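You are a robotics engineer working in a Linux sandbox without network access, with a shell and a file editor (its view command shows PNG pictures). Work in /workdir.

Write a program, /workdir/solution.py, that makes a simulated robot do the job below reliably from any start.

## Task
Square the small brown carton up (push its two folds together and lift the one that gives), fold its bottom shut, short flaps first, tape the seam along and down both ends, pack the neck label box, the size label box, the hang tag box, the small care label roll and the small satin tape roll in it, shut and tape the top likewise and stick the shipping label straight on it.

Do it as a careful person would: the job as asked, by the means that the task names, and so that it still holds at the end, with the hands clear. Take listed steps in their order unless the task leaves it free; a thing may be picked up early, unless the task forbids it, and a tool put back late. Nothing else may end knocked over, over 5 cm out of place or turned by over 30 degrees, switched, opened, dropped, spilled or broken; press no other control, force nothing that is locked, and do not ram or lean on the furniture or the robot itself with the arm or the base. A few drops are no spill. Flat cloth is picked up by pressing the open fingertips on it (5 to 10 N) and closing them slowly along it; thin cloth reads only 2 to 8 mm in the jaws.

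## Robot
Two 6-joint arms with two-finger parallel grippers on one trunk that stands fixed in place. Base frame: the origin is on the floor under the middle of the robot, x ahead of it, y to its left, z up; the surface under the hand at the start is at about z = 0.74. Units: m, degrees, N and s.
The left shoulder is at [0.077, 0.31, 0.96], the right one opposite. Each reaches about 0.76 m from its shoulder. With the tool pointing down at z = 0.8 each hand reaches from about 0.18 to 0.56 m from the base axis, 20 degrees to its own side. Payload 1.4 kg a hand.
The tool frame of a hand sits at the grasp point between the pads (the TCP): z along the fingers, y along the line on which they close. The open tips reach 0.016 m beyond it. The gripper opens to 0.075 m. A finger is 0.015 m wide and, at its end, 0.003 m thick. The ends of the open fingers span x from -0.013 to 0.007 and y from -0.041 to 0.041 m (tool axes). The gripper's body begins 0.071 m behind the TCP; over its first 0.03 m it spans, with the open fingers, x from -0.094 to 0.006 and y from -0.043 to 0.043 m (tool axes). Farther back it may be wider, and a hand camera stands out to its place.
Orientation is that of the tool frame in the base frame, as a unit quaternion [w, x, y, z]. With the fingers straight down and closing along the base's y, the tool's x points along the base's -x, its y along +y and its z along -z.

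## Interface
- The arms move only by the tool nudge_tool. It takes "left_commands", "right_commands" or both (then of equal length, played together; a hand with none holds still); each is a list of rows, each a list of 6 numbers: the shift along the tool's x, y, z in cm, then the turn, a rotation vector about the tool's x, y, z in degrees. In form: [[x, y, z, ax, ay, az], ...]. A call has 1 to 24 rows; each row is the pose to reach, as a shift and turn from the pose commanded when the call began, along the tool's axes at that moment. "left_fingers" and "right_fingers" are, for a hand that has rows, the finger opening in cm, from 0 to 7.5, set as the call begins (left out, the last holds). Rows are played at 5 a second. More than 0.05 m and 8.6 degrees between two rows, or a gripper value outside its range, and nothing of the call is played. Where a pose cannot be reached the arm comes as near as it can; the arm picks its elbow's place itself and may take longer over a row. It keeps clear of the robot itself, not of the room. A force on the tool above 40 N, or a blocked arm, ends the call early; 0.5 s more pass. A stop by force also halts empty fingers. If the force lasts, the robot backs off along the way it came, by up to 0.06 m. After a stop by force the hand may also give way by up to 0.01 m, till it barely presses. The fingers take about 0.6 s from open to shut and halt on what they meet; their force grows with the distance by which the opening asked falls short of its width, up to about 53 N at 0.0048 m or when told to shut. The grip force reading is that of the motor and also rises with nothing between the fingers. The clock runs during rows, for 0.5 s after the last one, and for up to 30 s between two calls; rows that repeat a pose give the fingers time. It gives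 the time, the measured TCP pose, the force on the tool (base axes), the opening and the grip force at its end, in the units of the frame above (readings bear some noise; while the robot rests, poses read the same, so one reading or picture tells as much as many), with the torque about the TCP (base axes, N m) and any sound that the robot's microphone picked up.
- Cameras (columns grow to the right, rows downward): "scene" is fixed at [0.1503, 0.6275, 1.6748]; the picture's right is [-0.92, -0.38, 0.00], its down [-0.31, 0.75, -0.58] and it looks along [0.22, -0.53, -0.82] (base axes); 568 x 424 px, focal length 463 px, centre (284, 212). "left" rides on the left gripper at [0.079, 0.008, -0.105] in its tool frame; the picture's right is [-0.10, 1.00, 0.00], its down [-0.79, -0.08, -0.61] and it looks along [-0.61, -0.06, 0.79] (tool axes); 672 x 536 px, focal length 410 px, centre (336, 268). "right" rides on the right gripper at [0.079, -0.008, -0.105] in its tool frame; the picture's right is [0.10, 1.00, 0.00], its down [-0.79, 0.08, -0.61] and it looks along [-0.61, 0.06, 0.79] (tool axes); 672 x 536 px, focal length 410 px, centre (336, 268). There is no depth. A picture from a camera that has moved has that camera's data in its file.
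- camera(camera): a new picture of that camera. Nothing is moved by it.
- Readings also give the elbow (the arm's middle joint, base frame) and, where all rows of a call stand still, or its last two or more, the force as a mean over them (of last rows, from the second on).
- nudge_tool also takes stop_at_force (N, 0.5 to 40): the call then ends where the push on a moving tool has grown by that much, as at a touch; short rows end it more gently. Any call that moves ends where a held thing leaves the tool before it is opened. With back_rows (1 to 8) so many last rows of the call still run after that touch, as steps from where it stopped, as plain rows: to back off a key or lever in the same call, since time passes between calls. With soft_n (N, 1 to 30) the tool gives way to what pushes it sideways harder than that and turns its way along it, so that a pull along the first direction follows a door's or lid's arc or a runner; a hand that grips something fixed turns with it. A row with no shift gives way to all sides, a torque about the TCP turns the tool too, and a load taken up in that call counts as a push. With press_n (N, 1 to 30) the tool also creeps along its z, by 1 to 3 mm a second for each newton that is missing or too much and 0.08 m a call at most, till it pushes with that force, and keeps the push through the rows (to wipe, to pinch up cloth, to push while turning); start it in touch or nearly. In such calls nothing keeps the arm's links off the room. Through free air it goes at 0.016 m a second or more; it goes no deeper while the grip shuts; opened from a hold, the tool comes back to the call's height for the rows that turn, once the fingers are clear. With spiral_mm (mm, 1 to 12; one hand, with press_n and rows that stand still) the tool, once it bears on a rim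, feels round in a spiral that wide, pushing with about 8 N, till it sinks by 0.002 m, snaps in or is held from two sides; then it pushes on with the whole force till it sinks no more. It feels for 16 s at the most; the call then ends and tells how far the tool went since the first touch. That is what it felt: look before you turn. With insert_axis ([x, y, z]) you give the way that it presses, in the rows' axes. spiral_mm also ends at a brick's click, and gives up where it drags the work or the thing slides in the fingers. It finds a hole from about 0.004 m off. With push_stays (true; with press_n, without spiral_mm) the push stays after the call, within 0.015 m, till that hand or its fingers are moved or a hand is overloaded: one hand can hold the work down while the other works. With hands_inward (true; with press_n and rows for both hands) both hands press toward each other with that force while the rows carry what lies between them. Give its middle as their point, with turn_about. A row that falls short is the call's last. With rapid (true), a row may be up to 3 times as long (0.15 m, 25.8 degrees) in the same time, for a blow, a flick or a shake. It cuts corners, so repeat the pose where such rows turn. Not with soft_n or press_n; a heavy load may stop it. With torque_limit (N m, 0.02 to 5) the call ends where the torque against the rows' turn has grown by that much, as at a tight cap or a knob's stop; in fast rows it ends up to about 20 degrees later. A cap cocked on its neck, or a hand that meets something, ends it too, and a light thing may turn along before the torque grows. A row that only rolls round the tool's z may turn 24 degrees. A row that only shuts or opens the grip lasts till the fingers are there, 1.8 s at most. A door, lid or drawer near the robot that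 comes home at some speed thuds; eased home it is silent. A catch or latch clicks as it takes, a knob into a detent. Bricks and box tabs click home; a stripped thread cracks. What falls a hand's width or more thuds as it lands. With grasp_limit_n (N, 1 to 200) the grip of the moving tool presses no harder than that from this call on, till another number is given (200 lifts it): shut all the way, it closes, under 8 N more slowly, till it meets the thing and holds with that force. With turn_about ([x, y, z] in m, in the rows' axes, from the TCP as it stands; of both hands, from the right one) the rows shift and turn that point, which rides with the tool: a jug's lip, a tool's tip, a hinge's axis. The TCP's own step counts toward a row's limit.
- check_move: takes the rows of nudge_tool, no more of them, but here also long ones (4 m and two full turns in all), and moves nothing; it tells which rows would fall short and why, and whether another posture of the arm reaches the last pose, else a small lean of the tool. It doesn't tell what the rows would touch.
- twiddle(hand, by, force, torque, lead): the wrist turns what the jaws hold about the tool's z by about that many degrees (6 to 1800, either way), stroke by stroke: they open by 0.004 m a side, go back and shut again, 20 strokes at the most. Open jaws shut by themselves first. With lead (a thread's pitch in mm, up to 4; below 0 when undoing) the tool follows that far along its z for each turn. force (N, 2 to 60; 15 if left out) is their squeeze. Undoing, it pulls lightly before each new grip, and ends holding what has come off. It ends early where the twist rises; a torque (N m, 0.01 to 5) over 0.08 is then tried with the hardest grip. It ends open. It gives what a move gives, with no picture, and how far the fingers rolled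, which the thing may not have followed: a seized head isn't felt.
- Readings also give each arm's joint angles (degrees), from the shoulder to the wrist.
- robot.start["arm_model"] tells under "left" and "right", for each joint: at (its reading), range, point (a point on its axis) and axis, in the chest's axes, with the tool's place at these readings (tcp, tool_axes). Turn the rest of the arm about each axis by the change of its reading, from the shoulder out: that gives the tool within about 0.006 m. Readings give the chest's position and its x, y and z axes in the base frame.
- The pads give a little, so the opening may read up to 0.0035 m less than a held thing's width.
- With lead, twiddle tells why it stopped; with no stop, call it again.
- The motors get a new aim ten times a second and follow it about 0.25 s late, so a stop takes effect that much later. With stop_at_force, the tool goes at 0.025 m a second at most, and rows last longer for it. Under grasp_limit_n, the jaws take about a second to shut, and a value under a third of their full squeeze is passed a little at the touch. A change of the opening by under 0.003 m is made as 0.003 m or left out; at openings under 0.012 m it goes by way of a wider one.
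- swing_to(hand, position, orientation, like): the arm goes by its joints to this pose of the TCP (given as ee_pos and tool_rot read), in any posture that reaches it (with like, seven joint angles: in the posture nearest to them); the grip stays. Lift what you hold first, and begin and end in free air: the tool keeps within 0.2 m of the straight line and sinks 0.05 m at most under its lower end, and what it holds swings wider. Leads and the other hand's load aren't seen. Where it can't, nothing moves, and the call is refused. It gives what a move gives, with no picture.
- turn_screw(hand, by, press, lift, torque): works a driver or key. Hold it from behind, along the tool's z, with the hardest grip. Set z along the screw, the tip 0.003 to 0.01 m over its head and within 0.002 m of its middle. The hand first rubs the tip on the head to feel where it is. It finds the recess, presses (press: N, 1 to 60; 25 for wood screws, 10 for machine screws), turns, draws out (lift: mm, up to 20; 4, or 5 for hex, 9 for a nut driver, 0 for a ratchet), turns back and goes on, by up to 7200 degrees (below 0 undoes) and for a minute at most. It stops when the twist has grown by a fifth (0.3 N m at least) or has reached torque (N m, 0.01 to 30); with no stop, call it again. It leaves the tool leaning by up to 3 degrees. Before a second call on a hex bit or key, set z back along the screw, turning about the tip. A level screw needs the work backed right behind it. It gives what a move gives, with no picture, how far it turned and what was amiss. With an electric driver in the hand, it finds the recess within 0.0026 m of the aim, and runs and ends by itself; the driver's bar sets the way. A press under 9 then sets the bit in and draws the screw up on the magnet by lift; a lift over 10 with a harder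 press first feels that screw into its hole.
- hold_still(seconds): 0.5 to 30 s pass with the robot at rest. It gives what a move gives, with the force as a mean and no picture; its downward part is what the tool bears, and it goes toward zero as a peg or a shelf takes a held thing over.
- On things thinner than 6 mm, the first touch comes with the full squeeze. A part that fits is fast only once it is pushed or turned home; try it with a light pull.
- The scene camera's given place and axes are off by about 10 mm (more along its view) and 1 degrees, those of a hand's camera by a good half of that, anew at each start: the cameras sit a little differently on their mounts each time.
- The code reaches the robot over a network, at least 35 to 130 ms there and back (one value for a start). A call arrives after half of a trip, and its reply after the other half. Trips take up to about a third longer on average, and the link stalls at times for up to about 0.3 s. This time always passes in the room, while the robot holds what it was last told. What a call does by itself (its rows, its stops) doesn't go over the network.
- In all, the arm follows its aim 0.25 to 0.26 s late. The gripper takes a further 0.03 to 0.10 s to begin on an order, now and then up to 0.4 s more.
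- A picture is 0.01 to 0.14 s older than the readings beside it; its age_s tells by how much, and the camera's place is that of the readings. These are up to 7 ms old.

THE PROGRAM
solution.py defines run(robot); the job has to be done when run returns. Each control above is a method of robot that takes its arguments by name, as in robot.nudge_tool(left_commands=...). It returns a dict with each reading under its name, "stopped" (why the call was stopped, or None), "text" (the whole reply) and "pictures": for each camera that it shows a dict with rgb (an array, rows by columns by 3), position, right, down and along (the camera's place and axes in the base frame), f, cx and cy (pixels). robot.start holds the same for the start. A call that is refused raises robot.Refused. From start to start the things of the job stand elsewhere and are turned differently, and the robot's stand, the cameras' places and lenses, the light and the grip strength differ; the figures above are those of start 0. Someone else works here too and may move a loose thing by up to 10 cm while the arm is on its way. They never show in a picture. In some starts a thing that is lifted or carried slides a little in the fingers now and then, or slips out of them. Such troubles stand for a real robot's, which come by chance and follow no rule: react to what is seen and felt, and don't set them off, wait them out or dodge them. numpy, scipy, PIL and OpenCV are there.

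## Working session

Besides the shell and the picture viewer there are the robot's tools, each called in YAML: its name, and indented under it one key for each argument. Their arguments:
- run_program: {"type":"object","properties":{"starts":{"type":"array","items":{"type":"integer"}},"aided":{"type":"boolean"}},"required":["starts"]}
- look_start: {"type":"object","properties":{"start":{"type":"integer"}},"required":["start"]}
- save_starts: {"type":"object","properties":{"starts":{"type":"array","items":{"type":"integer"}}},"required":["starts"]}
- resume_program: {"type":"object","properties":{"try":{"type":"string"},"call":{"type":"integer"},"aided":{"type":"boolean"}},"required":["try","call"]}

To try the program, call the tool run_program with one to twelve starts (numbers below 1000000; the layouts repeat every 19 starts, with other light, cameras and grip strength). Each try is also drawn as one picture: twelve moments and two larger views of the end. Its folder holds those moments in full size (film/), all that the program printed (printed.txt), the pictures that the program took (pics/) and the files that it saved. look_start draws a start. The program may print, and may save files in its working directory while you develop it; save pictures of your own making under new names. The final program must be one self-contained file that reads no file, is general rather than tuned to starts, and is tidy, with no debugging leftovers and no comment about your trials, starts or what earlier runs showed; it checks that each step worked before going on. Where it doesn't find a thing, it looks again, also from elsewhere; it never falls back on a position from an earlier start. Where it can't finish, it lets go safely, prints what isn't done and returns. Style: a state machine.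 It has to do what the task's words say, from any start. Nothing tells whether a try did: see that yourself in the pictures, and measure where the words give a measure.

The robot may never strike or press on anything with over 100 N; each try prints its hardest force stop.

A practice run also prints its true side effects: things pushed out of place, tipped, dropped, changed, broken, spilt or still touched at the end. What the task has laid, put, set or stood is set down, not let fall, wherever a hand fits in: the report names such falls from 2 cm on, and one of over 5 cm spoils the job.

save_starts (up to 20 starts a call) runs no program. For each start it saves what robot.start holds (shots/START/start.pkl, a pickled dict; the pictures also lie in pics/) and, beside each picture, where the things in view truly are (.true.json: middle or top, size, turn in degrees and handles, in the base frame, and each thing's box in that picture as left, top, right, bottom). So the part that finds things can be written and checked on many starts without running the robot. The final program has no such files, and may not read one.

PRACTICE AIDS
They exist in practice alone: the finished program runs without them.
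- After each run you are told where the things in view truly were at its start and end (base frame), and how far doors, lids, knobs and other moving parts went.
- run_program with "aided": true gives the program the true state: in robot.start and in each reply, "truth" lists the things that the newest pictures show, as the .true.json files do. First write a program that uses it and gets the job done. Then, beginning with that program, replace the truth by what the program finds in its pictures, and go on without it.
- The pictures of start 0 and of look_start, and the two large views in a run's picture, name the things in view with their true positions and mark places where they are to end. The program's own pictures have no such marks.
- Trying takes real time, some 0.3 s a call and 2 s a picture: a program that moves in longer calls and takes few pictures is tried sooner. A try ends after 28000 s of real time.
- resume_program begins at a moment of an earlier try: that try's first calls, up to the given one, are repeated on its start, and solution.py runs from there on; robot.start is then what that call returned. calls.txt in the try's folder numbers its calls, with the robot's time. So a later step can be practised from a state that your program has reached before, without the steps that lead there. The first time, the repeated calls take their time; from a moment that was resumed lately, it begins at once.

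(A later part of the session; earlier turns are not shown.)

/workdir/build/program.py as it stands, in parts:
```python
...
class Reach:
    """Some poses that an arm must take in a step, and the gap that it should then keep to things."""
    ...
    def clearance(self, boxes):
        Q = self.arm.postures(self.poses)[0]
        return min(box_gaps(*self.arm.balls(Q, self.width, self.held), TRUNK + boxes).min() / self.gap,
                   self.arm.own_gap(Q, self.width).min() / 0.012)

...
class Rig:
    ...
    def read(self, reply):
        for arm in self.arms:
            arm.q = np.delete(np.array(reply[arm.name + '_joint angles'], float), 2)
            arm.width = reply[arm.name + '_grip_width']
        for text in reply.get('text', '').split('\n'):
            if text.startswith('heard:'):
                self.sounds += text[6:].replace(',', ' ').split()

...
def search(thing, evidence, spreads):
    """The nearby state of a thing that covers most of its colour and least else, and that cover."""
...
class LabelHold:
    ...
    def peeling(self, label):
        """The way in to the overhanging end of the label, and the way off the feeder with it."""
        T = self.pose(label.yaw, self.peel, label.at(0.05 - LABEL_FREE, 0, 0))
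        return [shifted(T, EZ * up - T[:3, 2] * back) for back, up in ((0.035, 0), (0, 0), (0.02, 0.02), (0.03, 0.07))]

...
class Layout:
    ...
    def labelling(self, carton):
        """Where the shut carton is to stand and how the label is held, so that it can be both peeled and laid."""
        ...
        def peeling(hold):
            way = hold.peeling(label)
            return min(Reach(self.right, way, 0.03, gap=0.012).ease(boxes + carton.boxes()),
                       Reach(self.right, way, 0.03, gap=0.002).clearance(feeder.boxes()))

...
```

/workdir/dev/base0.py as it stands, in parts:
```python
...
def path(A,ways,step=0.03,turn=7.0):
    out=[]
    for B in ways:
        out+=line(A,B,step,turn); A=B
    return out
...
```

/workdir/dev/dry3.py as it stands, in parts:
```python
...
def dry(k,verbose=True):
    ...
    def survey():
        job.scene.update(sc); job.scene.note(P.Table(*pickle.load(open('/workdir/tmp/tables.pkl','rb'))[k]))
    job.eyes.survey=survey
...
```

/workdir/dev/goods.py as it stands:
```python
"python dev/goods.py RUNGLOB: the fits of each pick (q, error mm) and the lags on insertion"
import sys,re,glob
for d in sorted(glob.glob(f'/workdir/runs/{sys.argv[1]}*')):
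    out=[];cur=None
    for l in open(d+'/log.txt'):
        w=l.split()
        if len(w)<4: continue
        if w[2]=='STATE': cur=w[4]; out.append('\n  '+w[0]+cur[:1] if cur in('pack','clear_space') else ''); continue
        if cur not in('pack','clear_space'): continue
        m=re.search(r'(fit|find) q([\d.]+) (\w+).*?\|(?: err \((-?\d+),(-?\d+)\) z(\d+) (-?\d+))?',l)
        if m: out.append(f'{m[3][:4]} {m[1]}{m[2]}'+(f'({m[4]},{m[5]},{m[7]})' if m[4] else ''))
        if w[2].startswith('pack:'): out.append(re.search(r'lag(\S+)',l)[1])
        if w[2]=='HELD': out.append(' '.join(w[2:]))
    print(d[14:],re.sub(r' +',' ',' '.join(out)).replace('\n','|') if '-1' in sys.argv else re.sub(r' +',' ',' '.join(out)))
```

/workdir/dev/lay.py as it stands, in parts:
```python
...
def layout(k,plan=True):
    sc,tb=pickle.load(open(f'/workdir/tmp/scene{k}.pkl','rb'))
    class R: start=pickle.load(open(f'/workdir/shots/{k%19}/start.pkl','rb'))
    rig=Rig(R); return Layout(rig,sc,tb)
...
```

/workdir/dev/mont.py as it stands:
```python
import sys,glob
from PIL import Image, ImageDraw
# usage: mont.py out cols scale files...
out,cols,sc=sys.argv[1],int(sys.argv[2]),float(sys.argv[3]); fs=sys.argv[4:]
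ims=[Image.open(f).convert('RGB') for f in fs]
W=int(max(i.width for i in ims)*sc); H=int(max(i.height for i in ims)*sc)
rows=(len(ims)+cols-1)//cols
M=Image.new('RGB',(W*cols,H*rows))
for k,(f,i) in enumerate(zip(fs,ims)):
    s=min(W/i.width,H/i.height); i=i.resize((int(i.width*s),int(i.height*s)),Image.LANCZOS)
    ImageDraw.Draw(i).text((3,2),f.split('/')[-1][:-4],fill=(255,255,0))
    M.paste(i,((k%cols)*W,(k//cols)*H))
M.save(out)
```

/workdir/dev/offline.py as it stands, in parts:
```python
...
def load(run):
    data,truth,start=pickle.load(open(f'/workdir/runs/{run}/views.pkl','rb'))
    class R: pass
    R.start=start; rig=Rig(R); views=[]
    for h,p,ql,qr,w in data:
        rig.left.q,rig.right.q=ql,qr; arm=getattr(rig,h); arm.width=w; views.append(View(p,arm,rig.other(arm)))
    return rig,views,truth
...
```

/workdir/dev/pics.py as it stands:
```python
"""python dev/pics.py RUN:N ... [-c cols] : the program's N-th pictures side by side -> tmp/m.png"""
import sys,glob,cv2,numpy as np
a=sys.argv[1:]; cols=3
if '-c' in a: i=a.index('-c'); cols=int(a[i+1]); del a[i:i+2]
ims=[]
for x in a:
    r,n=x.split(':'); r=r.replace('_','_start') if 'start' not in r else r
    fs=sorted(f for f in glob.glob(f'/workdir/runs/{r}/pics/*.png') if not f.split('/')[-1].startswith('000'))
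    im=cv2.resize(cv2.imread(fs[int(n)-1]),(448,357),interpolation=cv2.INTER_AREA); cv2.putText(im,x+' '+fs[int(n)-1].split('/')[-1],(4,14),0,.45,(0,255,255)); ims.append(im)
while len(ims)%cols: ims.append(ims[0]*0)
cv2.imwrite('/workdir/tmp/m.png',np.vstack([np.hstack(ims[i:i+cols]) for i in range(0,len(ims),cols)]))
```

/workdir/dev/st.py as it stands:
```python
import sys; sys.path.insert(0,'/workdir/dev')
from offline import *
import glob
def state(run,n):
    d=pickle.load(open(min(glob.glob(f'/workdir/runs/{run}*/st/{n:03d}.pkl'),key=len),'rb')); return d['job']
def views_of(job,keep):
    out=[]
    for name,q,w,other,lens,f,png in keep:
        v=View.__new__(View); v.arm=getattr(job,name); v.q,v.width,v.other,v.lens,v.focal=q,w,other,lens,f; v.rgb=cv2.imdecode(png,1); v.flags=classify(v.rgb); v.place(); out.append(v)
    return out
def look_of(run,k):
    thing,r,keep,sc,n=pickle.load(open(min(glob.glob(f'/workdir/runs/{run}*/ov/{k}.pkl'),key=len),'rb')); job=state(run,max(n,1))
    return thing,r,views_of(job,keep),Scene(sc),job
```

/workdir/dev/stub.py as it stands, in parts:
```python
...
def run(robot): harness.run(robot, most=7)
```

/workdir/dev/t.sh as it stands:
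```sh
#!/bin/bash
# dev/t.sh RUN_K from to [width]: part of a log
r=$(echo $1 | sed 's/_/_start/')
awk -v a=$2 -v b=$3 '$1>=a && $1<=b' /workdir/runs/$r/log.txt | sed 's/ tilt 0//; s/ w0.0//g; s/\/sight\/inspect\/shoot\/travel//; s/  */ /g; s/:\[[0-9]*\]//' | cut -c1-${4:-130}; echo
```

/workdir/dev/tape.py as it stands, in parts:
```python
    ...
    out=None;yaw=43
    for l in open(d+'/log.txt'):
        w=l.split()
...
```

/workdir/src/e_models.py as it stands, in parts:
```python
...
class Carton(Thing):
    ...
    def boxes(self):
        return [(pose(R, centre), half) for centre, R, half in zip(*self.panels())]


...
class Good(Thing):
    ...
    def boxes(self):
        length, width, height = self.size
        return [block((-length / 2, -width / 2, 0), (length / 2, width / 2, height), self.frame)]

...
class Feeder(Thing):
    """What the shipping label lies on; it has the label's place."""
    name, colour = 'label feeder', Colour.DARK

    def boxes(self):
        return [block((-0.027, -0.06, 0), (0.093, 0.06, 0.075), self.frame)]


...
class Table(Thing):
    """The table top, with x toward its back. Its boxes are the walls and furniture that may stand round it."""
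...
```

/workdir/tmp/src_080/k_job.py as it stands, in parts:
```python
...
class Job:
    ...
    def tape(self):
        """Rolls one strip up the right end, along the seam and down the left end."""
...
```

```bash
cd /workdir; ls runs/090_start7 runs/090_start7/film; dev/t.sh 090_7 543 560 190 | cut -c1-170; python dev/pics.py 090_7:117 090_7:118
```

```text
runs/090_start7:
calls.txt
film
film.png
log.txt
ov
pics
printed.txt
program.txt
scene.pkl
solution.py
st
survey.pkl

runs/090_start7/film:
00_0s.png
01_38s.png
02_93s.png
03_140s.png
04_198s.png
05_315s.png
06_447s.png
07_689s.png
08_805s.png
09_944s.png
10_1168s.png
11_1346s.png
543 1034 start_tape/look R lag(-2,-2,-2) | err (2,-0,1) -0 tilt 90 l89 f53 W88 b53 r89
544 1034 fit q0.00 tape gun (358,-225) 64.3 | err (-28,-185) z789 22 tilt 90 [ov71]
544 1034 find q0.00 tape gun (358,-225) 64.3 | err (-28,-185) z789 22 tilt 90 [ov72]
545 1036 start_tape/look R lag(-6,-1,-4) | err (2,-0,1) -0 tilt 90 l89 f53 W88 b53 r89
546 1036 fit q0.02 tape gun (356,-220) 65.4 | [ov73]
546 1036 find q0.00 tape gun (358,-225) 64.3 | [ov74]
547 1038 start_tape/look/seek/shoot/travel R lag(-0,-2,-2) | err (2,-0,1) -0 tilt 90 l89 f53 W88 b53 r89
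548 1038 find q0.00 tape gun (358,-225) 64.3 | [ov75]
549 1041 start_tape/look/seek/shoot/travel R lag(-3,-1,-1) | err (2,-0,1) -0 tilt 90 l89 f53 W88 b53 r89
550 1041 find q0.38 tape gun (338,-590) -88.9 | err (-8,180) z789 176 tilt 90 [ov76]
551 1043 start_tape/look/seek/inspect/shoot/travel R lag(-0,1,-3) | err (2,-0,1) -0 tilt 90 l89 f53 W88 b53 r89
552 1043 find q0.23 tape gun (292,-402) 94.1 | err (38,-8) z789 -7 tilt 90 [ov77]
553 1046 start_tape/look/seek/shoot/travel R lag(3,2,-4) | err (2,-0,1) -0 tilt 90 l89 f53 W88 b53 r89
554 1046 find q0.00 tape gun (358,-225) 64.3 | [ov78]
555 1048 start_tape/look/seek/shoot/travel R lag(-1,4,-5) | err (2,-0,1) -0 tilt 90 l89 f53 W88 b53 r89
556 1048 find q0.00 tape gun (358,-225) 64.3 | [ov79]
557 1050 start_tape/look/seek/shoot/travel R lag(-4,1,-7) | err (2,-0,1) -0 tilt 90 f53 l89 b53 r89 W88
558 1050 find q0.00 tape gun (358,-225) 64.3 | [ov80]
559 1053 start_tape/look/seek/shoot/travel R lag(-1,1,1) | err (2,-0,1) -0 tilt 90 l89 f53 W88 b53 r89
560 1053 find q0.00 tape gun (358,-225) 64.3 | [ov81]
```

```bash
cd /workdir; python dev/mont.py tmp/m.png 3 0.7 runs/090_start7/ov/77.jpg runs/090_start7/film/11_1346s.png runs/090_start7/film/09_944s.png; python - <<'E'
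import cv2,numpy as np
a=cv2.imread('/workdir/runs/090_start7/ov/77.jpg'); b=cv2.imread('/workdir/runs/090_start7/film/11_1346s.png')
b=cv2.resize(b,None,fx=a.shape[0]/b.shape[0],fy=a.shape[0]/b.shape[0]); cv2.imwrite('/workdir/tmp/m.png',np.hstack([a,b]))
E
```

```text
(no output)
```

View /workdir/tmp/m.png

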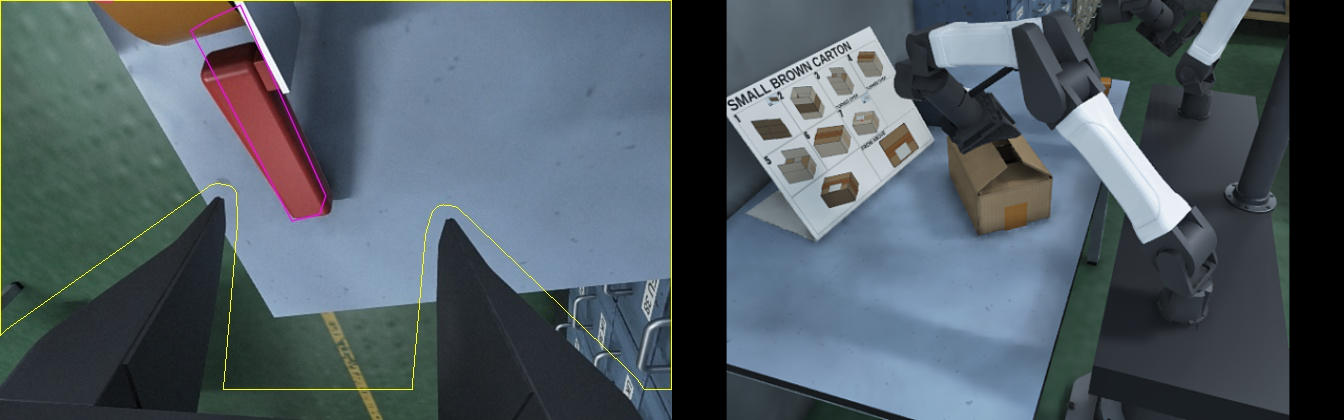

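```bash
cd /workdir; for f in runs/0[6-9]*/log.txt; do grep -H -B3 -A1 "TEXT.*left the tool" $f | grep -v STATE | sed 's/runs\///; s/\/log.txt//; s/the commanded.*//; s/|.*//' | cut -c1-125; done; grep -H "gun_shift [2-9][0-9]\|gun_shift 1[0-9][0-9]" runs/*/log.txt | cut -c1-80
```

```text
077_start1-373   716   pack/relocate/pick/take:[2595] L lag(-4,-1,-9) F[-4, 3, 4] w51.4 
077_start1-374   718   pack/relocate/pick/take:[2595] L lag(-2,0,-11) F[-2, 1, -6] w51.4 
077_start1-375   721   TEXT heard: thud
077_start1:375   721   TEXT stopped in row 7 (left hand): the held thing left the tool; 
077_start1-377   723   pack/relocate/put/travel:[2595] L lag(0,0,0) 
077_start4-361   586   tape/take:[2479] R lag(-6,5,-2) F[1, 0, 5] w49.9 
077_start4-362   588   tape/take:[2479] R lag(-3,0,-2) F[1, 2, 5] w21.8 
077_start4-363   590   tape/take:[2479] R lag(1,-2,-1) F[0, 0, -8] w21.8 
077_start4:364   592   TEXT stopped in row 9 (right hand): the held thing left the tool; 
077_start4-366   594   tape/travel:[2480] R lag(0,0,0) 
080_start7- 76   127   clear_space/relocate/pick/take:[2308] L lag(-5,0,-1) F[1, 2, 3] w75.0 
080_start7- 77   130   clear_space/relocate/pick/take:[2308] L lag(-3,-1,-1) F[-1, 2, 5] w54.9 
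080_start7- 78   132   clear_space/relocate/pick/take:[2308] L lag(1,1,-1) F[0, 0, -4] w55.5 
080_start7: 79   133   TEXT stopped in row 2 (left hand): the held thing left the tool; 
080_start7- 81   135   clear_space/relocate/put/travel:[2308] L lag(0,0,0) 
090_start1- 77   120   clear_space/relocate/pick/grip:[2348] L lag(-6,3,-2) F[1, -1, 3] w67.3 
090_start1- 78   124   clear_space/relocate/pick/grip:[2348] L lag(-3,2,-3) F[-4, 1, 3] w44.3 
090_start1- 79   125   clear_space/relocate/pick/take_up:[2348] L lag(-0,1,-3) F[-2, -1, -4] w44.3 
090_start1: 80   127   TEXT stopped in row 6 (left hand): the held thing left the tool; 
090_start1- 82   129   clear_space/relocate/put/travel:[2348] L lag(0,0,0) 
--
090_start1-302   576     fit q0.92 neck label box (628,26) -26.8 
090_start1-303   578   pack/relocate/pick/grip:[2704] L lag(-4,2,-4) F[1, -1, 3] w75.0 
090_start1-304   581   pack/relocate/pick/grip:[2704] L lag(-2,1,-5) F[-3, 1, 4] w50.9 
090_start1:305   584   TEXT stopped in row 5 (left hand): the held thing left the tool; 
090_start1-307   586   pack/relocate/pick/take_up:[2704] L lag(0,0,0) F[-1, 0, 0] w0.0 
--
090_start1-397   740     fit q0.90 hang tag box (335,-184) 180.3 
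090_start1-398   742   pack/pick/grip:[2706] L lag(-3,4,-4) F[0, -2, 2] w75.0 
090_start1-399   745   pack/pick/grip:[2706] L lag(-3,3,-9) F[-1, -1, 3] w51.6 
090_start1:400   748   TEXT stopped in row 5 (left hand): the held thing left the tool; 
090_start1-402   750   pack/pick/take_up:[2706] L lag(1,0,0) F[2, -7, 1] w0.0 
--
090_start1-473   899   pack/relocate/pick/grip:[2704] L lag(-8,-2,-8) F[-2, 1, 2] w74.9 
090_start1-474   902   pack/relocate/pick/grip:[2704] L lag(-6,-4,-7) F[0, 2, 4] w55.0 
090_start1-475   904   pack/relocate/pick/take_up:[2704] L lag(-1,-3,-6) F[-2, 0, -4] w55.0 
090_start1:476   907   TEXT stopped in row 5 (left hand): the held thing left the tool; 
090_start1-478   909   pack/relocate/put/travel:[2704] L lag(0,0,0) 
090_start7-521  1002   start_tape/travel:[2575] R lag(5,-2,24) 
090_start7-524  1003     gun_shift 120 pic 118
090_start7-524  1003 PRINT the tape gun has slid in the fingers
090_start7:525  1005   TEXT stopped in row 1 (right hand): the held thing left the tool; 
090_start7-527  1006   start_tape/put_back/put/travel:[2584] R lag(0,0,0) 
090_start8-349   701   pack/pick/grip:[2706] L lag(-5,3,-5) F[1, -1, 2] w75.1 
090_start8-350   704   pack/pick/grip:[2706] L lag(-3,2,-7) F[-8, 0, 3] w51.6 
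090_start8-351   706   pack/pick/take_up:[2706] L lag(3,2,-4) F[0, -1, -3] w48.9 
090_start8:352   708   TEXT stopped in row 1 (left hand): the held thing left the tool; 
090_start8-354   710   pack/travel:[2710] L lag(-0,0,-0) 
--
090_start8-402   800   pack/pick/grip:[2706] L lag(-5,-0,-4) F[0, 1, 2] w74.8 
090_start8-403   803   pack/pick/grip:[2706] L lag(-3,-0,-7) F[-3, 0, 3] w55.4 
090_start8-404   804   pack/pick/take_up:[2706] L lag(1,0,-5) F[0, 1, -5] w55.6 
090_start8:405   806   TEXT stopped in row 1 (left hand): the held thing left the tool; 
090_start8-407   807   pack/travel:[2710] L lag(0,1,0) 
runs/090_start6/log.txt:268   523     gun_shift 68 pic 64
runs/090_start7/log.txt:524  1003     gun_shift 120 pic 118
```

```bash
cd /workdir; python - <<'E'
import glob,re,collections
C=collections.defaultdict(lambda:[0,0,0,0])
for f in sorted(glob.glob('runs/0[6-9]*/log.txt')):
    k=int(re.search(r'start(\d+)',f)[1]); L=open(f).read().split('\n')
    g=sum(1 for l in L if '/pick/take_up' in l)+sum(1 for l in L if re.search(r'pick/take:',l))//3
    u=sum(1 for l in L if 'tape/take_up' in l)+sum(1 for l in L if re.search(r' tape/take:',l))//3
    C[k][0]+=g; C[k][1]+=u; C[k][2]+=sum(1 for l in L if 'TEXT' in l and 'left the tool' in l and 'left hand' in l); C[k][3]+=sum(1 for l in L if 'TEXT' in l and 'left the tool' in l and 'right hand' in l)
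for k in sorted(C): print(k,'goods carries %d gun carries %d  slips L %d R %d'%tuple(C[k]))
E
dev/t.sh 090_8 318 358 175
```

```text
0 goods carries 18 gun carries 3  slips L 0 R 0
1 goods carries 23 gun carries 2  slips L 5 R 0
2 goods carries 8 gun carries 2  slips L 0 R 0
3 goods carries 13 gun carries 2  slips L 0 R 0
4 goods carries 15 gun carries 7  slips L 0 R 1
5 goods carries 10 gun carries 2  slips L 0 R 0
6 goods carries 6 gun carries 11  slips L 0 R 0
7 goods carries 18 gun carries 6  slips L 1 R 1
8 goods carries 21 gun carries 2  slips L 2 R 0
9 goods carries 12 gun carries 8  slips L 0 R 0
10 goods carries 11 gun carries 3  slips L 0 R 0
11 goods carries 21 gun carries 4  slips L 0 R 0
12 goods carries 2 gun carries 1  slips L 0 R 0
13 goods carries 9 gun carries 6  slips L 0 R 0
14 goods carries 2 gun carries 0  slips L 0 R 0
15 goods carries 0 gun carries 0  slips L 0 R 0
16 goods carries 3 gun carries 1  slips L 0 R 0
17 goods carries 3 gun carries 0  slips L 0 R 0
18 goods carries 0 gun carries 0  slips L 0 R 0
318 631 pack/relocate/pick/grip R lag(-3,-3,-6) F[1, 1, 3] w75.1 | err (1,-1,-0) 0 tilt 90 f0 r1
319 635 pack/relocate/pick/grip R lag(-3,-2,-7) F[-1, 1, 3] w51.3 | err (1,-1,-0) 0 tilt 90 f0 r1
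320 636 pack/relocate/pick/take_up R lag(-4,-2,-11) F[-1, 1, -4] w51.3 | err (1,-1,-0) 0 tilt 90 f0 r1
322 644 pack/relocate/put/travel R lag(-2,-4,-14) | err (1,-1,-0) 0 tilt 90 W88 l-1 f0 b0
323 646 pack/relocate/put R lag(-2,-4,-4) F[0, -1, 4] w51.3 | err (1,-1,-0) 0 tilt 90 W88 l-1 f0 b0
324 647 pack/relocate/put/release R lag(-1,-3,-4) F[-1, -1, 4] w51.3 | err (1,-1,-0) 0 tilt 90 W88 l-1 f0 b0
325 648 pack/relocate/put/release R lag(-1,-3,-7) F[-1, -3, 4] w75.1 | err (1,-1,-0) 0 tilt 90 W88 l-1 f0 b0
326 650 pack/relocate/put/lift R lag(2,-2,-4) F[-1, 0, -4] w75.1 | err (1,-1,-0) 0 tilt 90 W88 l-1 f0 b0
327 650 fit q0.90 hang tag box (481,197) 16.7 | err (-0,-0) z758 -0 [ov52]
327 650 STATE 32 pack
328 656 pack/pick/approach/travel R lag(-2,-1,-1) L lag(-2,-4,-4) | err (1,-1,-0) 0 tilt 90 W88 l-1 f0 b0
329 656 fit q0.89 hang tag box (478,198) 17.0 | err (2,-1) z758 -1 [ov53]
330 657 pack/pick/grip L lag(-7,-2,-4) F[1, 0, 3] w75.1 | err (1,-1,-0) 0 tilt 90 W88 l-1 f0 b0
331 660 pack/pick/grip L lag(-5,-2,-6) F[-5, 0, 3] w51.3 | err (1,-1,-0) 0 tilt 90 W88 l-1 f0 b0
332 662 pack/pick/take_up L lag(-1,-2,-7) F[-1, 0, -6] w51.3 | err (1,-1,-0) 0 tilt 90 W88 l-1 f0 b0
333 666 pack/travel L lag(-1,3,-8) | err (1,-1,-0) 0 tilt 90 f0 b0 l-1 W88
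334 670 pack L lag(5,-4,21) F[0, 0, 10] w51.3 | err (1,-1,-0) 0 tilt 90 f0 W88 b0 l-1
334 670 PRINT pack: the hang tag box did not go in
336 682 let_go/put_back/put/travel L lag(2,-2,-4) | err (1,-1,-0) 0 tilt 90 W88 l-1 f0 b0
337 683 let_go/put_back/put L lag(-3,-1,-4) F[0, 0, 2] w51.3 | err (1,-1,-0) 0 tilt 90 W88 l-1 f0 b0
338 684 let_go/put_back/put/release L lag(-2,-1,-5) F[1, 0, 2] w51.3 | err (1,-1,-0) 0 tilt 90 W88 l-1 f0 b0
339 685 let_go/put_back/put/release L lag(-2,-1,-6) F[-8, 2, 2] w75.1 | err (1,-1,-0) 0 tilt 90 W88 l-1 f0 b0
340 687 let_go/put_back/put/lift L lag(1,-1,-4) F[1, -1, -2] w75.1 | err (1,-1,-0) 0 tilt 90 W88 l-1 f0 b0
341 688 let_go L lag(-0,-1,-3) F[1, -1, -4] w75.1 R lag(-5,-0,-2) F[3, 0, 2] w75.1 | err (1,-1,-0) 0 tilt 90 W88 l-1 f0 b0
342 689 let_go/lift L lag(2,-0,0) F[0, 1, -4] w75.1 | err (1,-1,-0) 0 tilt 90 l-1 W88 f0 b0
343 690 let_go/lift R lag(2,-3,-2) F[-5, 3, -5] w75.1 | err (1,-1,-0) 0 tilt 90 l-1 W88 f0 b0
343 690 STATE 33 review_turn
344 695 review_turn/look L lag(-0,1,-2) R lag(-1,-0,-2) | err (1,-1,-0) 0 tilt 90 b0 l-1 f0 W88
346 695 fit q0.91 carton (448,5) -3.6 upright w92 n0 f0 r0 l0 | err (2,-0,-0) -0 tilt 90 b0 r1 l-1 f0 W88 [ov54]
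346 695 STATE 34 pack
347 700 pack/pick/approach/travel L lag(-3,1,-4) R lag(1,-0,-0) | err (2,-0,-0) -0 tilt 90 W88 l-1 f0 b0
348 700 fit q0.91 hang tag box (483,202) 16.9 | err (2,-3) z758 -1 [ov55]
349 701 pack/pick/grip L lag(-5,3,-5) F[1, -1, 2] w75.1 | err (2,-0,-0) -0 tilt 90 W88 l-1 f0 b0
350 704 pack/pick/grip L lag(-3,2,-7) F[-8, 0, 3] w51.6 | err (2,-0,-0) -0 tilt 90 W88 l-1 f0 b0
351 706 pack/pick/take_up L lag(3,2,-4) F[0, -1, -3] w48.9 | err (2,-0,-0) -0 tilt 90 W88 l-1 f0 b0
352 708 TEXT stopped in row 1 (left hand): the held thing left the tool; the commanded pose is now the measured one
354 710 pack/travel L lag(-0,0,-0) | err (2,-0,-0) -0 tilt 90 W88 l-1 f0 b0
354 710 PRINT pack: a move was stopped (stopped in row 1 (left hand): the held thing left the tool; the commanded pose is now the measured one)
355 711 let_go L lag(-0,0,-0) F[0, 0, 0] w15.1 R lag(0,0,0) F[1, 0, 1] w75.1 | err (2,-0,-0) -0 tilt 90 W88 l-1 f0 b0
356 712 let_go/lift L lag(-2,0,2) F[13, -1, 3] w15.1 | err (2,-0,-0) -0 tilt 90 l-1 W88 f0 b0
357 713 let_go/lift R lag(2,-0,-1) F[-4, 2, -6] w75.1 | err (2,-0,-0) -0 tilt 90 l-1 W88 f0 b0
357 713 STATE 35 review_turn
358 718 review_turn/look L lag(1,1,0) R lag(-1,1,-2) | err (2,-0,-0) -0 tilt 90 b0 r1 l-1 f0 W88
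```

```bash
cd /workdir; n=$(grep "STATE.*stick_label" runs/090_start0/log.txt | tail -1 | awk '{print $1}'); dev/t.sh 090_0 $n $((n+42)) 150 | grep -v "dab L" | sed 's/tilt 90//; s/ [lrbf][89][0-9]//g; s/W88//'; python dev/goods.py 090 -1 2>&1 | head -60 | cut -c1-200
```

```text
483 979 share True pic 106
483 979 STATE 51 stick_label
484 983 stick_label/travel L lag(0,2,-1) | err (2,-0,-0) -0 
485 986 stick_label/look R lag(2,-1,2) | err (2,-0,-0) -0  
486 986 fit q0.80 shipping label (739,-397) 13.4 | err (-4,2) z815 -0 [ov58]
487 990 stick_label/travel R lag(-1,3,-9) | err (2,-0,-0) -0  
488 991 stick_label R lag(-0,1,-2) F[-9, 1, 5] w30.4 | err (2,-0,-0) -0  
489 993 stick_label R lag(2,-0,5) F[-13, 3, 6] w4.6 | err (2,-0,-0) -0  
490 995 stick_label R lag(-17,-1,-67) F[16, -3, -17] w5.3 | err (2,-0,-0) -0  
491 1001 stick_label/travel R lag(4,2,-4) L lag(-1,-1,-2) | err (2,-0,-0) -0  
492 1002 stick_label R lag(-2,1,-2) F[2, -1, 3] w0.3 | err (2,-0,-0) -0  
495 1006 stick_label/release R lag(-1,2,-4) F[2, 0, 3] w0.3 | err (2,-0,-0) -0  
496 1007 stick_label/release R lag(-1,2,-3) F[2, -1, 3] w15.4 | err (2,-0,-0) -0  
497 1010 stick_label R lag(1,1,-8) F[-2, 2, -3] w15.4 | err (2,-0,-0) -0  
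498 1013 stick_label/travel R lag(2,1,1) | err (2,-0,-0) -0  
509 1029 stick_label/lift L lag(2,1,-0) F[-1, 0, -5] | err (3,-1,-0) -0  
509 1029 STATE 52 check_label
510 1034 check_label/look L lag(-0,-0,0) | err (3,-1,-0) -0  
511 1034 fit q0.78 carton (438,-21) 47.8 upright w92 n90 | err (-0,1,-0) 1   [ov59]
512 1035 check_label L lag(3,2,-0) | err (-0,1,-0) 1  
513 1035 fit q0.90 shipping label (474,13) 125.6 | err (-1,1) z845 -0 [ov60]
513 1035 PRINT the label has stuck askew
513 1035 STATE 53 return_gun
514 1039 return_gun/swing_gun/look R lag(1,1,-4) | err (-0,1,-0) 1  
515 1039 fit q0.84 tape gun (498,-562) 47.0 | err (1,-0) z769 -1 [ov61]
516 1044 return_gun/swing_gun/approach/travel R lag(-2,-1,-3) L lag(-0,-0,-1) | err (-0,1,-0) 1  
517 1044 fit q0.89 tape gun (501,-557) 46.6 | err (-2,-5) z769 -0 [ov62]
518 1046 return_gun/swing_gun/grip R lag(-1,5,-3) F[1, -1, 1] w50.0 | err (-0,1,-0) 1  
519 1048 return_gun/swing_gun/grip R lag(2,3,-3) F[-2, 1, 4] w21.7 | err (-0,1,-0) 1  
520 1051 return_gun/swing_gun R lag(2,1,-3) F[0, -1, 2] w21.7 | err (-0,1,-0) 1  
521 1052 return_gun/swing_gun/release R lag(1,1,-3) F[0, -1, 3] w21.7 | err (-0,1,-0) 1  
522 1053 return_gun/swing_gun/release R lag(2,2,-4) F[-2, 1, 3] w49.7 | err (-0,1,-0) 1  
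523 1055 return_gun/swing_gun/lift R lag(4,2,-3) F[-1, -1, -3] w49.7 | err (-0,1,-0) 1  
523 1055 STATE 54 return_gun
524 1059 return_gun/swing_gun/look R lag(1,2,-4) | err (-0,1,-0) 1  
525 1059 fit q0.83 tape gun (546,-568) -10.5 | err (1,-0) z769 -0 [ov63]
525 1059 STATE 55 withdraw

090_start0  | 48c neck fit0.87(-3,-0,0) neck fit0.89(-3,0,2) | 59c size fit0.92(-1,1,0) size fit0.91(-2,0,1) | 72c hang fit0.93(-2,-0,0) hang fit0.92(-2,0,0) | 85c care fit0.87(1,-1,62) care fit0.87(1
090_start1  | 61c neck fit0.92(1,-5,-0) neck fit0.91(-4,-7,0) | 74c size fit0.89(-0,-5,-0) | 85c hang fit0.85(-5,-2,-0) hang fit0.90(-9,0,1) | 96c care fit0.87(-1,-2,-37) care fit0.87(-5,2,-36) | 109c
090_start10  | 49c neck fit0.93(-2,-1,0) neck fit0.90(-2,-3,-0) | 63c size fit0.86(1,-5,0) size fit0.75(-2,-3,0) | 76c hang fit0.92(-4,1,1) hang fit0.89(-6,0,1) | 87c | 286p neck fit0.91(-2,-2,-0) (-3
090_start4  | 75c neck fit0.87(-6,-6,-0) neck fit0.88(-7,-5,-0) | 87c sati fit0.88(-9,-3,18) sati fit0.87(-9,-3,20) | 98c | 313p neck fit0.23(-7,-8,-0) neck fit0.87(-5,-5,-1) (-2,4,-3) (2,-1,-7) | 337
090_start6  | 51c neck fit0.84(0,2,0) | 56c neck fit0.93(-0,2,0) neck fit0.93(-9,-2,0) | 67c sati fit0.85(3,0,-39) sati fit0.82(4,-1,-39) | 78c | 583p neck fit0.92(-3,-4,0) (-4,4,-4) (4,-2,-6) | 596p 
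090_start7  | 45c neck fit0.92(-1,0,0) neck fit0.91(-3,-0,-0) | 58c hang fit0.92(-7,0,0) hang fit0.90(-4,-2,1) | 69c care fit0.87(-0,-4,-89) care fit0.86(-1,-4,-89) | 82c | 247p neck fit0.91(-2,-2,0) 
090_start8  | 58c neck fit0.92(2,2,-1) neck fit0.93(1,-3,-1) | 69c size fit0.89(-2,-3,0) size fit0.79(-2,-3,-1) | 82c hang fit0.74(-6,-4,-0) hang fit0.83(-4,-6,-1) hang fit0.58(-11,4,15) hang fit0.84(
090_start9  | 61c hang fit0.93(1,4,0) hang fit0.90(-0,0,-1) | 72c care fit0.87(1,0,-68) care fit0.87(2,-1,-68) | 83c sati fit0.81(-1,0,1) sati fit0.81(-0,-3,1) | 94c | 302p neck fit0.89(-1,-5,-0) (-4,
```

```bash
cd /workdir; cat > tmp/lab1.py <<'E'
import sys; sys.path.insert(0,'/workdir/dev')
from st import *
import re
for f in sorted(glob.glob('runs/0[789]*/log.txt')):
    L=open(f).read().split('\n'); run=f.split('/')[1]
    for i,l in enumerate(L):
        m=re.search(r'STATE (\d+) stick_label',l)
        if m and any('stick_label/look' in x for x in L[i:i+4]):
            job=state(run,int(m[1]))
            try:
                if 'table' not in job.scene: job.layout.table=Table(*pickle.load(open('tmp/tables.pkl','rb'))[int(run.split('start')[1])%19])
                st,hold=job.layout.labelling(job.carton); lab=job.scene['shipping label']
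                g=Reach(job.right,hold.peeling(lab),.03,gap=.001).clearance(job.scene['label feeder'].boxes())
            except Exception as e: hold=e; g=0
            rows=[re.sub(r':\[\d*\]|\|.*','',x).split('stick_label')[1] for x in L[i:i+12] if re.search(r' stick_label:',x)][:3]
            res=[x.split('label')[1][:48] for x in L[i:i+60] if 'fit' in x and 'shipping' in x]
            print(run,str(hold)[9:],round(g,1),*rows,res[0][:18],res[-1][-20:])
E
python tmp/lab1.py | sed 's/  */ /g; s/slant=//; s/side=//; s/peel=//; s/lay=//'; python - <<'E'
import cv2
a=cv2.imread('/workdir/runs/090_start0/ov/58.jpg'); cv2.imwrite('/workdir/tmp/m.png',a)
E
```

```text
077_start13 (-15, 1, 18, 28) 3.2 R lag(-1,-2,-3) F[-9, -2, 4] w30.4 R lag(4,1,7) F[-5, -1, 3] w0.2 R lag(-1,-1,-2) F[8, 0, -3] w0.2 (707,-253) -13.7 ) z845 1 tilt 0 [ov5
077_start2 (-45, 1, 18, 28) 3.2 (704,-263) 12.7 | 1) z815 -0 tilt 0 [o
077_start2 (-45, 1, 18, 28) 3.2 R lag(-2,-1,-2) F[-8, -1, 5] w30.1 R lag(1,0,6) F[-8, 0, 5] w0.3 R lag(0,-0,1) F[8, 1, -4] w0.3 (704,-261) 12.9 | z845 -0 tilt 0 [ov70
080_start11 (-45, 1, 18, 28) 3.4 R lag(-2,-3,-1) F[-6, 1, 5] w30.1 R lag(1,-2,6) F[-5, 2, 6] w0.3 R lag(-1,-1,-2) F[5, -1, -4] w0.3 (599,-410) -12.9 z845 0 tilt 0 [ov55]
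080_start3 (-45, 1, 30, 28) 3.5 (578,-345) 0.2 | ) z815 0 tilt 0 [ov9
080_start3 (-45, 1, 30, 28) 3.5 R lag(-1,-3,-2) F[-4, 0, 3] w29.4 R lag(4,-2,7) F[-7, 1, 6] w0.2 R lag(1,-1,0) F[0, -3, -4] w0.2 (578,-343) 0.2 | ) z845 -1 tilt 0 [ov
080_start5 (-15, 1, 18, 28) 3.5 R lag(0,-1,0) F[-4, 2, 5] w29.7 R lag(3,-1,5) F[-6, 2, 5] w0.3 R lag(-0,-1,0) F[5, -1, -5] w0.3 (625,-418) -28.2 ) z845 -1 tilt 0 [ov
090_start0 (-45, 1, 18, 28) 3.5 R lag(-0,1,-2) F[-9, 1, 5] w30.4 R lag(2,-0,5) F[-13, 3, 6] w4.6 R lag(-17,-1,-67) F[16, -3, -17] w5.3 (739,-397) 13.4 | z845 -0 tilt 0 [ov6
090_start10 (-15, 1, 18, 28) 3.5 R lag(-0,-0,1) F[-4, 1, 5] w29.9 R lag(3,-0,6) F[-5, 2, 4] w0.4 R lag(-1,-1,-1) F[4, -1, -4] w0.4 (601,-301) -2.9 | ) z845 1 tilt 0 [ov5
090_start4 (15, 1, 30, 28) 3.6 R lag(-2,1,-3) F[-5, 2, 3] w30.4 R lag(4,2,8) F[-7, 1, 6] w0.3 R lag(1,0,2) F[-2, -2, -4] w0.3 (564,-242) -21.1 z845 0 tilt 0 [ov57]
090_start8 (-45, 1, 18, 28) 3.5 R lag(-2,-2,-2) F[-14, 0, 5] w30.2 R lag(1,-2,8) F[-13, 1, 5] w0.3 R lag(-1,-1,-2) F[12, -1, -4] w0.3 (794,-372) -2.1 | z845 -1 tilt 0 [ov77
090_start9 (-30, 1, 18, 28) 3.2 R lag(-0,-1,-0) F[-5, 0, 5] w29.8 R lag(2,-1,6) F[-6, 1, 5] w0.3 R lag(-1,-2,-1) F[4, 0, -5] w0.3 (638,-273) -8.0 | ) z846 -1 tilt 1 [ov
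```

View /workdir/tmp/m.png

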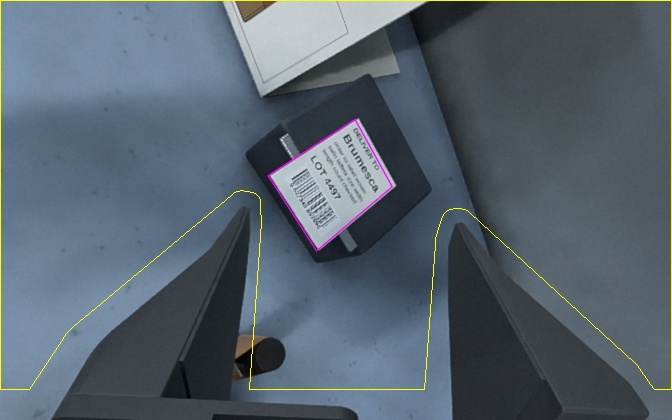

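```bash
cd /workdir; grep -n "PRINT" runs/090_start9/log.txt | cut -c1-120; dev/t.sh 090_9 428 447 170 | sed 's/tilt 90//; s/W88//'; dev/t.sh 090_9 457 490 170 | sed 's/tilt 90//; s/W88//'
```

```text
387:443   780 PRINT run_tape: the tape gun has snagged
430:489   853 PRINT run_tape: the tape gun has snagged
481:541   953 PRINT run_tape: a move was stopped (stopped in row 24 (right hand): the arm was blocked; the commanded pos
533:596  1046 PRINT run_tape: a move was stopped (out of reach)
428 755 fit q0.96 carton (428,-16) 45.7 upright w93 n87 f87 r90 l90 | err (2,0,-0) 0  l90 b90 f86 W87 r90 [ov48]
428 755 STATE 43 start_tape
429 759 start_tape/look R lag(-1,1,-1) | err (2,0,-0) 0  l90 b90 f86 W87 r90
430 759 fit q0.87 tape gun (377,-475) 47.0 | [ov49]
431 761 start_tape/approach/travel R lag(0,-0,0) | err (2,0,-0) 0  l90 b90 f86 W87 r90
432 761 fit q0.82 tape gun (377,-474) 47.0 | err (1,2) z769 -0 [ov50]
433 762 start_tape/grip R lag(-6,4,-3) F[0, -1, 2] w49.9 | err (2,0,-0) 0  l90 b90 f86 W87 r90
434 764 start_tape/grip R lag(-2,1,-3) F[0, 0, 5] w21.8 | err (2,0,-0) 0  l90 b90 f86 W87 r90
436 766 start_tape/take_up R lag(1,-1,-2) F[1, 0, -8] w21.8 | err (2,0,-0) 0  l90 b90 f86 W87 r90
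438 772 start_tape/travel R lag(0,2,-3) | err (2,0,-0) 0  l90 b90 f86 W87 r90
439 772 gun_shift 0 pic 114
440 774 TEXT heard: rip
440 774 start_tape/<genexpr>/catch_tape/roll R lag(1,1,-3) F[12, -4, -7] w21.8 | err (2,0,-0) 0  l90 b90 f86 W87 r90
441 776 TEXT heard: rip
441 776 start_tape/<genexpr>/catch_tape/roll R lag(1,1,-5) F[4, -4, -11] w21.8 | err (2,0,-0) 0  l90 b90 f86 W87 r90
441 776 STATE 44 run_tape
442 778 TEXT heard: rip
442 778 run_tape/roll R lag(-1,3,-2) F[-1, -2, -9] w21.8 | err (2,0,-0) 0  l90 b90 f86 W87 r90
443 780 TEXT heard: rip
443 780 run_tape/roll R lag(29,-38,-18) F[15, -5, -5] w22.1 | err (-11,7,-0) -2  l90 b90 f86 W87 r90
443 780 PRINT run_tape: the tape gun has snagged
444 786 TEXT heard: snap
445 787 let_go/put_back/put/travel R lag(0,-2,0) | err (-11,7,-0) -2  l90 b90 f86 W87 r90
446 789 let_go/put_back/put R lag(-1,0,2) F[-1, -1, 1] w21.8 | err (-11,7,-0) -2  l90 b90 f86 W87 r90
447 789 let_go/put_back/put/release R lag(1,-0,-2) F[0, 0, 4] w21.8 | err (-11,7,-0) -2  l90 b90 f86 W87 r90

457 802 fit q0.92 carton (412,-3) 44.4 upright w92 n84 f84 r90 l90 | err (3,-3,-0) -1  b90 r90 l90 f86 W87 [ov51]
457 802 STATE 46 start_tape
458 806 start_tape/look R lag(-2,0,-3) | err (3,-3,-0) -1  l90 f86 W87 b90 r90
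459 806 fit q0.85 tape gun (388,-466) 47.5 | err (2,1) z769 0 [ov52]
460 811 start_tape/approach/travel R lag(-3,0,-3) L lag(-3,0,-2) | err (3,-3,-0) -1  W87 l90
461 811 fit q0.82 tape gun (388,-468) 47.4 | err (3,4) z769 0 [ov53]
462 812 start_tape/grip R lag(-6,4,-3) F[1, 0, 3] w49.9 | err (3,-3,-0) -1  W87 l90 f86
463 814 start_tape/grip R lag(-2,1,-2) F[1, 1, 5] w21.8 | err (3,-3,-0) -1  W87 l90 f86
465 816 start_tape/take_up R lag(0,-2,-2) F[1, 0, -8] w21.8 | err (3,-3,-0) -1  W87 l90 f86
467 822 start_tape/travel R lag(-0,1,-5) | err (3,-3,-0) -1  b90 f86 l90
468 825 start_tape/pin/travel L lag(-4,0,-3) | err (3,-3,-0) -1  l90 W87 f86 b90
469 826 start_tape/pin L lag(2,-5,7) F[1, 2, 6] | err (3,-3,-0) -1  l90 W87 f86 b90
470 828 start_tape/pin L lag(4,-4,3) F[0, 0, 18] | err (3,-3,-0) -1  l90 W87 f86 b90
478 832 gun_shift 0 pic 124
479 834 TEXT heard: rip
479 834 start_tape/<genexpr>/catch_tape/roll R lag(-0,1,-2) F[11, -4, -8] w21.8 | err (1,-5,-0) -2  l90 W87 f86 b89
480 836 TEXT heard: rip
480 836 start_tape/<genexpr>/catch_tape/roll R lag(0,2,-8) F[4, -3, -12] w21.8 | err (-1,-7,-0) -4  l90 W87 f86 b89
480 836 STATE 47 run_tape
481 837 run_tape/roll R lag(-1,4,1) F[-1, -1, -9] w21.8 | err (-1,-7,-0) -4  l90 W87 f86 b89
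482 840 TEXT heard: rip, rip
482 840 run_tape/roll R lag(-4,5,-1) F[6, 3, -1] w21.8 | err (-1,-7,-0) -4  l90 W87 f89 b89
483 841 run_tape/lift L lag(0,-5,3) F[0, 0, -4] | err (-1,-7,-0) -4  l90 W87 f89 b89
484 842 run_tape/pin/travel L lag(-1,-4,3) | err (-1,-7,-0) -4  l90 W87 f89 b89
485 843 run_tape/pin L lag(1,-5,7) F[0, 2, 6] | err (-1,-7,-0) -4  l90 W87 f89 b89
486 844 run_tape/pin L lag(0,-4,2) F[-1, 1, 19] | err (-1,-7,-0) -4  l90 W87 f89 b89
487 849 TEXT heard: rip, rip, rip
487 849 run_tape/roll R lag(4,-2,-4) F[2, -8, 2] w21.8 | err (-1,-7,-0) -4  l90 W87 f89 b89
488 851 TEXT heard: rip
488 851 run_tape/roll R lag(1,-1,10) F[-5, 8, -3] w21.8 | err (-1,-7,-0) -4  l90 W87 f89 b89
489 853 run_tape/roll R lag(-3,7,40) F[-6, 1, 5] w21.8 | err (-1,-7,-0) -4  l90 W87 f89 b89
489 853 PRINT run_tape: the tape gun has snagged
490 865 TEXT heard: rip, snap
```

```bash
cd /workdir; cat > dev/tape.py <<'E'
"python dev/tape.py RUN: per taping, lags in the carton's frame (across, along, up) after each roll, and the carton's error"
import sys,glob,re,numpy as np
for f in sorted(glob.glob(f'/workdir/runs/{sys.argv[1]}*/log.txt')):
    yaw=45; out=[]; 
    def flush():
        global out
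        if out: print(f.split('/')[3][4:],*out); out=[]
    for l in open(f):
        m=re.search(r'fit q\S+ carton \(\S+\) (\S+) (\w)',l)
        if m: yaw=np.radians(float(m[1])); st=m[2]
        if 'gun_shift' in l: flush(); out.append(l.split()[0]+st+' s'+l.split()[3])
        m=re.search(r'/roll\S* R lag\((\S+)\).*?(err \(\S+\) \S+|$)',l)
        if m:
            v=np.array(m[1].split(','),float); c,s=np.cos(yaw),np.sin(yaw)
            out.append('%.0f,%.0f,%.0f'%(c*v[0]+s*v[1],-s*v[0]+c*v[1],v[2])); e=m[2]
            if len(out) in (4,8): out[-1]+='['+e[5:].replace(')','')+']'
        if 'PRINT' in l and out: out.append(l.split(':')[-1].strip()[:28])
    flush()
E
python dev/tape.py 090 | cut -c1-200
```

```text
start0 212i s0 2,3,-4 1,2,-9 2,3,-1[-1,-2,-1 -0] 1,6,-1 -2,-4,-6 -1,-1,5 -1,-1,-0[-3,-4,-1 -0] -1,-2,2
start0 413u s0 1,2,-5 1,2,-8 2,3,-1[1,-2,-0 -0] 2,7,-3 -0,-4,-4 -0,-4,-1 -1,-3,-4[1,-2,-0 -0] 1,-1,2 the tape broke on the way
start0 452u s0 2,3,-5 2,3,-8 3,3,-2[1,-1,-0 -0] 3,8,-3 -0,-4,-5 -0,-4,-1 -1,-3,-5[1,-1,-0 -0] 1,-1,3 513  1035 PRINT the label ha
start1 240i s4 1,-1,-6 -0,0,-10 1,1,2[-4,1,-1 0] 1,6,-3 -1,-5,-5 -0,-1,6 -1,-1,2[-5,-1,-1 0] -1,-2,3 the held thing left the tool the size label box is not wh the held thing left the tool the satin ta
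start10 202i s4 1,-1,-7 -1,-1,-12 -1,1,9[-0,-0,-1 -0] -1,1,-8 0,1,-12 -1,2,6 0,3,-8[-0,-0,-1 1] 0,4,-12 -1,3,4 211   399 PRINT the tape has
start10 230i s0 1,1,-5 0,0,-8 2,3,-1[0,-2,-1 0] 1,8,-5 -2,-3,-7 -1,-3,1 -2,-3,0[-2,-4,-1 0] -1,0,3
start10 418u s0 0,0,-3 0,1,-4 2,4,-0[-1,0,-0 1] 0,7,-1 -1,-3,-6 -2,-1,2 -2,-1,-3[0,0,-0 1] -1,1,5
start4 225i s0 1,-1,-4 0,-0,-10 2,2,-0[-9,-1,-1 -0] 1,9,-6 -2,-3,-8 -0,-3,2 -0,-3,-1[-10,-3,-1 -0] -0,-1,2
start4 485u s0 0,1,-3 0,1,-6 3,4,-0[-9,0,-0 -0] 1,8,-3 -0,-4,-6 -1,-1,7 0,1,2[-9,0,-0 -0] 1,-1,5
start6 216i s0 -0,0,-6 -0,0,-8 3,1,-1[-0,3,-1 1] 0,7,-2 -2,-4,-5 1,1,3 -1,1,1[-1,2,-1 1] -1,0,3 the arm was blocked; the com
start6 268i s68 268   523 PRINT the tape gun
start6 289i s0 1,3,-1 1,3,-12 3,3,1[-18,7,-1 -7] 2,8,-4 0,-3,-4 1,1,12 -0,1,-5[-2,0,-1 -2] -1,-3,3 the tape broke on the way
start6 330i s0 1,1,-4 -1,2,-13 0,-3,1[-16,5,0 -5] 1,3,-3 -1,5,-12 0,-3,-1 0,6,-3[-26,13,3 -8] -1,7,-12 0,-3,1 339   659 PRINT the tape has
start6 361i s4 0,-0,-5 -2,0,-14 1,-4,-1[-16,11,0 -7] 0,0,-4 -1,2,-12 2,-4,-1 1,3,-2[-22,18,3 -9] -0,4,-10 -1,-2,-3 370   708 PRINT the tape has
start6 387i s0 -1,3,-3 -1,4,-12 1,-3,6[-26,26,0 -11] -0,4,-1 -1,7,-11 1,-3,5 -0,8,-1[-31,34,3 -13] -3,9,-12 2,-4,3 396   754 PRINT the tape has
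start6 413i s0 1,-0,-1 1,2,-6 3,-3,7[-16,27,2 -9] 0,3,2 -1,2,-7 3,-4,5 0,3,1[-18,32,2 -11] -0,5,-8 2,-4,6 422   801 PRINT the tape has
start6 439i s0 1,-2,-0 1,0,-4 3,-4,3[-10,33,5 -12] 1,-1,-1 1,1,-1 2,-5,5 -1,1,-1[-11,38,6 -14] 1,4,2 3,-4,3 448   850 PRINT the tape has the right hand cannot reach 
start6 496i s8 1,-5,-4 -0,-5,-8 -1,-4,-0[1,0,-1 -0] 0,-4,-4 -0,-5,-8 -1,-3,4 1,-4,-3[1,0,-1 -0] -1,-4,-9 0,-4,1 505   948 PRINT the tape has
start6 526i s0 0,-4,-4 -1,-4,-6 2,-1,2[2,-1,-1 -1] -0,4,2 -0,-6,-2 -1,-4,7 0,-3,2[2,-2,-1 -1] -1,-4,3 the fingers did not close on the size label box was not f
start7 194i s0 1,1,-4 1,1,-8 1,1,0[-1,1,-1 -1] 1,9,-3 -3,-3,-8 1,-4,9 -0,-1,-2[4,-3,-1 1] 1,-1,4 the force on the tool passed
start7 406u s0 4,21,-10 3,24,-20 the tape gun has snagged
start7 441u s0 2,13,-7 1,14,-12 -1,-2,1[-34,0,1 -2] 1,17,-8 -1,18,-14 1,-1,2 0,19,-9[-39,1,1 -3] 0,19,-17 3,-1,-0 450   875 PRINT the tape has
start7 470u s0 1,5,-1 -1,6,-10 1,-3,1[-11,-4,1 -7] -2,6,-5 -3,7,-14 2,-1,4 -3,9,-3[-17,-4,1 -9] -3,9,-15 -1,-1,3 479   926 PRINT the tape has
start7 496u s0 -2,4,-3 -3,4,-7 -1,0,3[-13,-9,1 -9] -2,6,-1 -3,8,-11 -0,0,4 -1,8,-4[-17,-8,1 -12] -3,11,-15 -0,-1,6 505   972 PRINT the tape has
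start7 524u s120 524  1003 PRINT the tape gun the held thing left the tool the tape gun was not found the tape gun was not found the tape gun was not found the tape gun was not found
start8 236i s0 1,2,-0 0,3,-7 2,2,-1[0,2,-1 -2] 0,7,-2 -2,-4,-6 -0,-3,12 -2,-1,3[-1,-0,-1 -1] -2,1,2 the hang tag box did not go  the held thing left the tool the held thing left the tool
start8 493u s0 -1,2,-1 0,3,-5 2,4,-1[3,0,-0 -0] 0,6,-2 -2,-3,-6 1,-2,1 -1,-1,-1[3,0,-0 -0] 0,-0,4
start9 221i s0 1,1,-3 1,1,-7 1,1,0[1,1,-1 -0] 1,8,-5 -0,-4,-7 -0,-3,8 -1,-1,2[0,-1,-1 -0] -1,-2,4
start9 439u s0 1,-0,-3 1,-0,-5 1,3,-2[2,0,-0 0] -7,-47,-18 the tape gun has snagged
start9 478u s0 1,1,-2 1,1,-8 2,4,1[-1,-7,-0 -4] 1,6,-1 1,-4,-4 0,-1,10 3,7,40[-1,-7,-0 -4] the tape gun has snagged
start9 524u s0 1,-1,0 -0,1,-5 2,2,1[-0,-3,-0 -1] 1,9,-3 1,-3,-5 0,-1,3 -1,-1,-2[-0,-3,-0 -1] 1,-1,2 the arm was blocked; the com
start9 575u s0 0,-1,1 -0,0,-3 -0,1,1[2,-2,-0 -1] 0,6,-3 0,-4,-4 -1,-1,2 0,-1,-1[2,-3,-0 -1] -1,1,6 a move was stopped (out of r
start9 629u s0 1,-1,-2 0,0,-5 1,2,-0[2,-2,-0 -1] -1,6,-1 -1,-4,-5 0,-1,6 1,-1,-0[2,-2,-0 -1] 1,0,5
```

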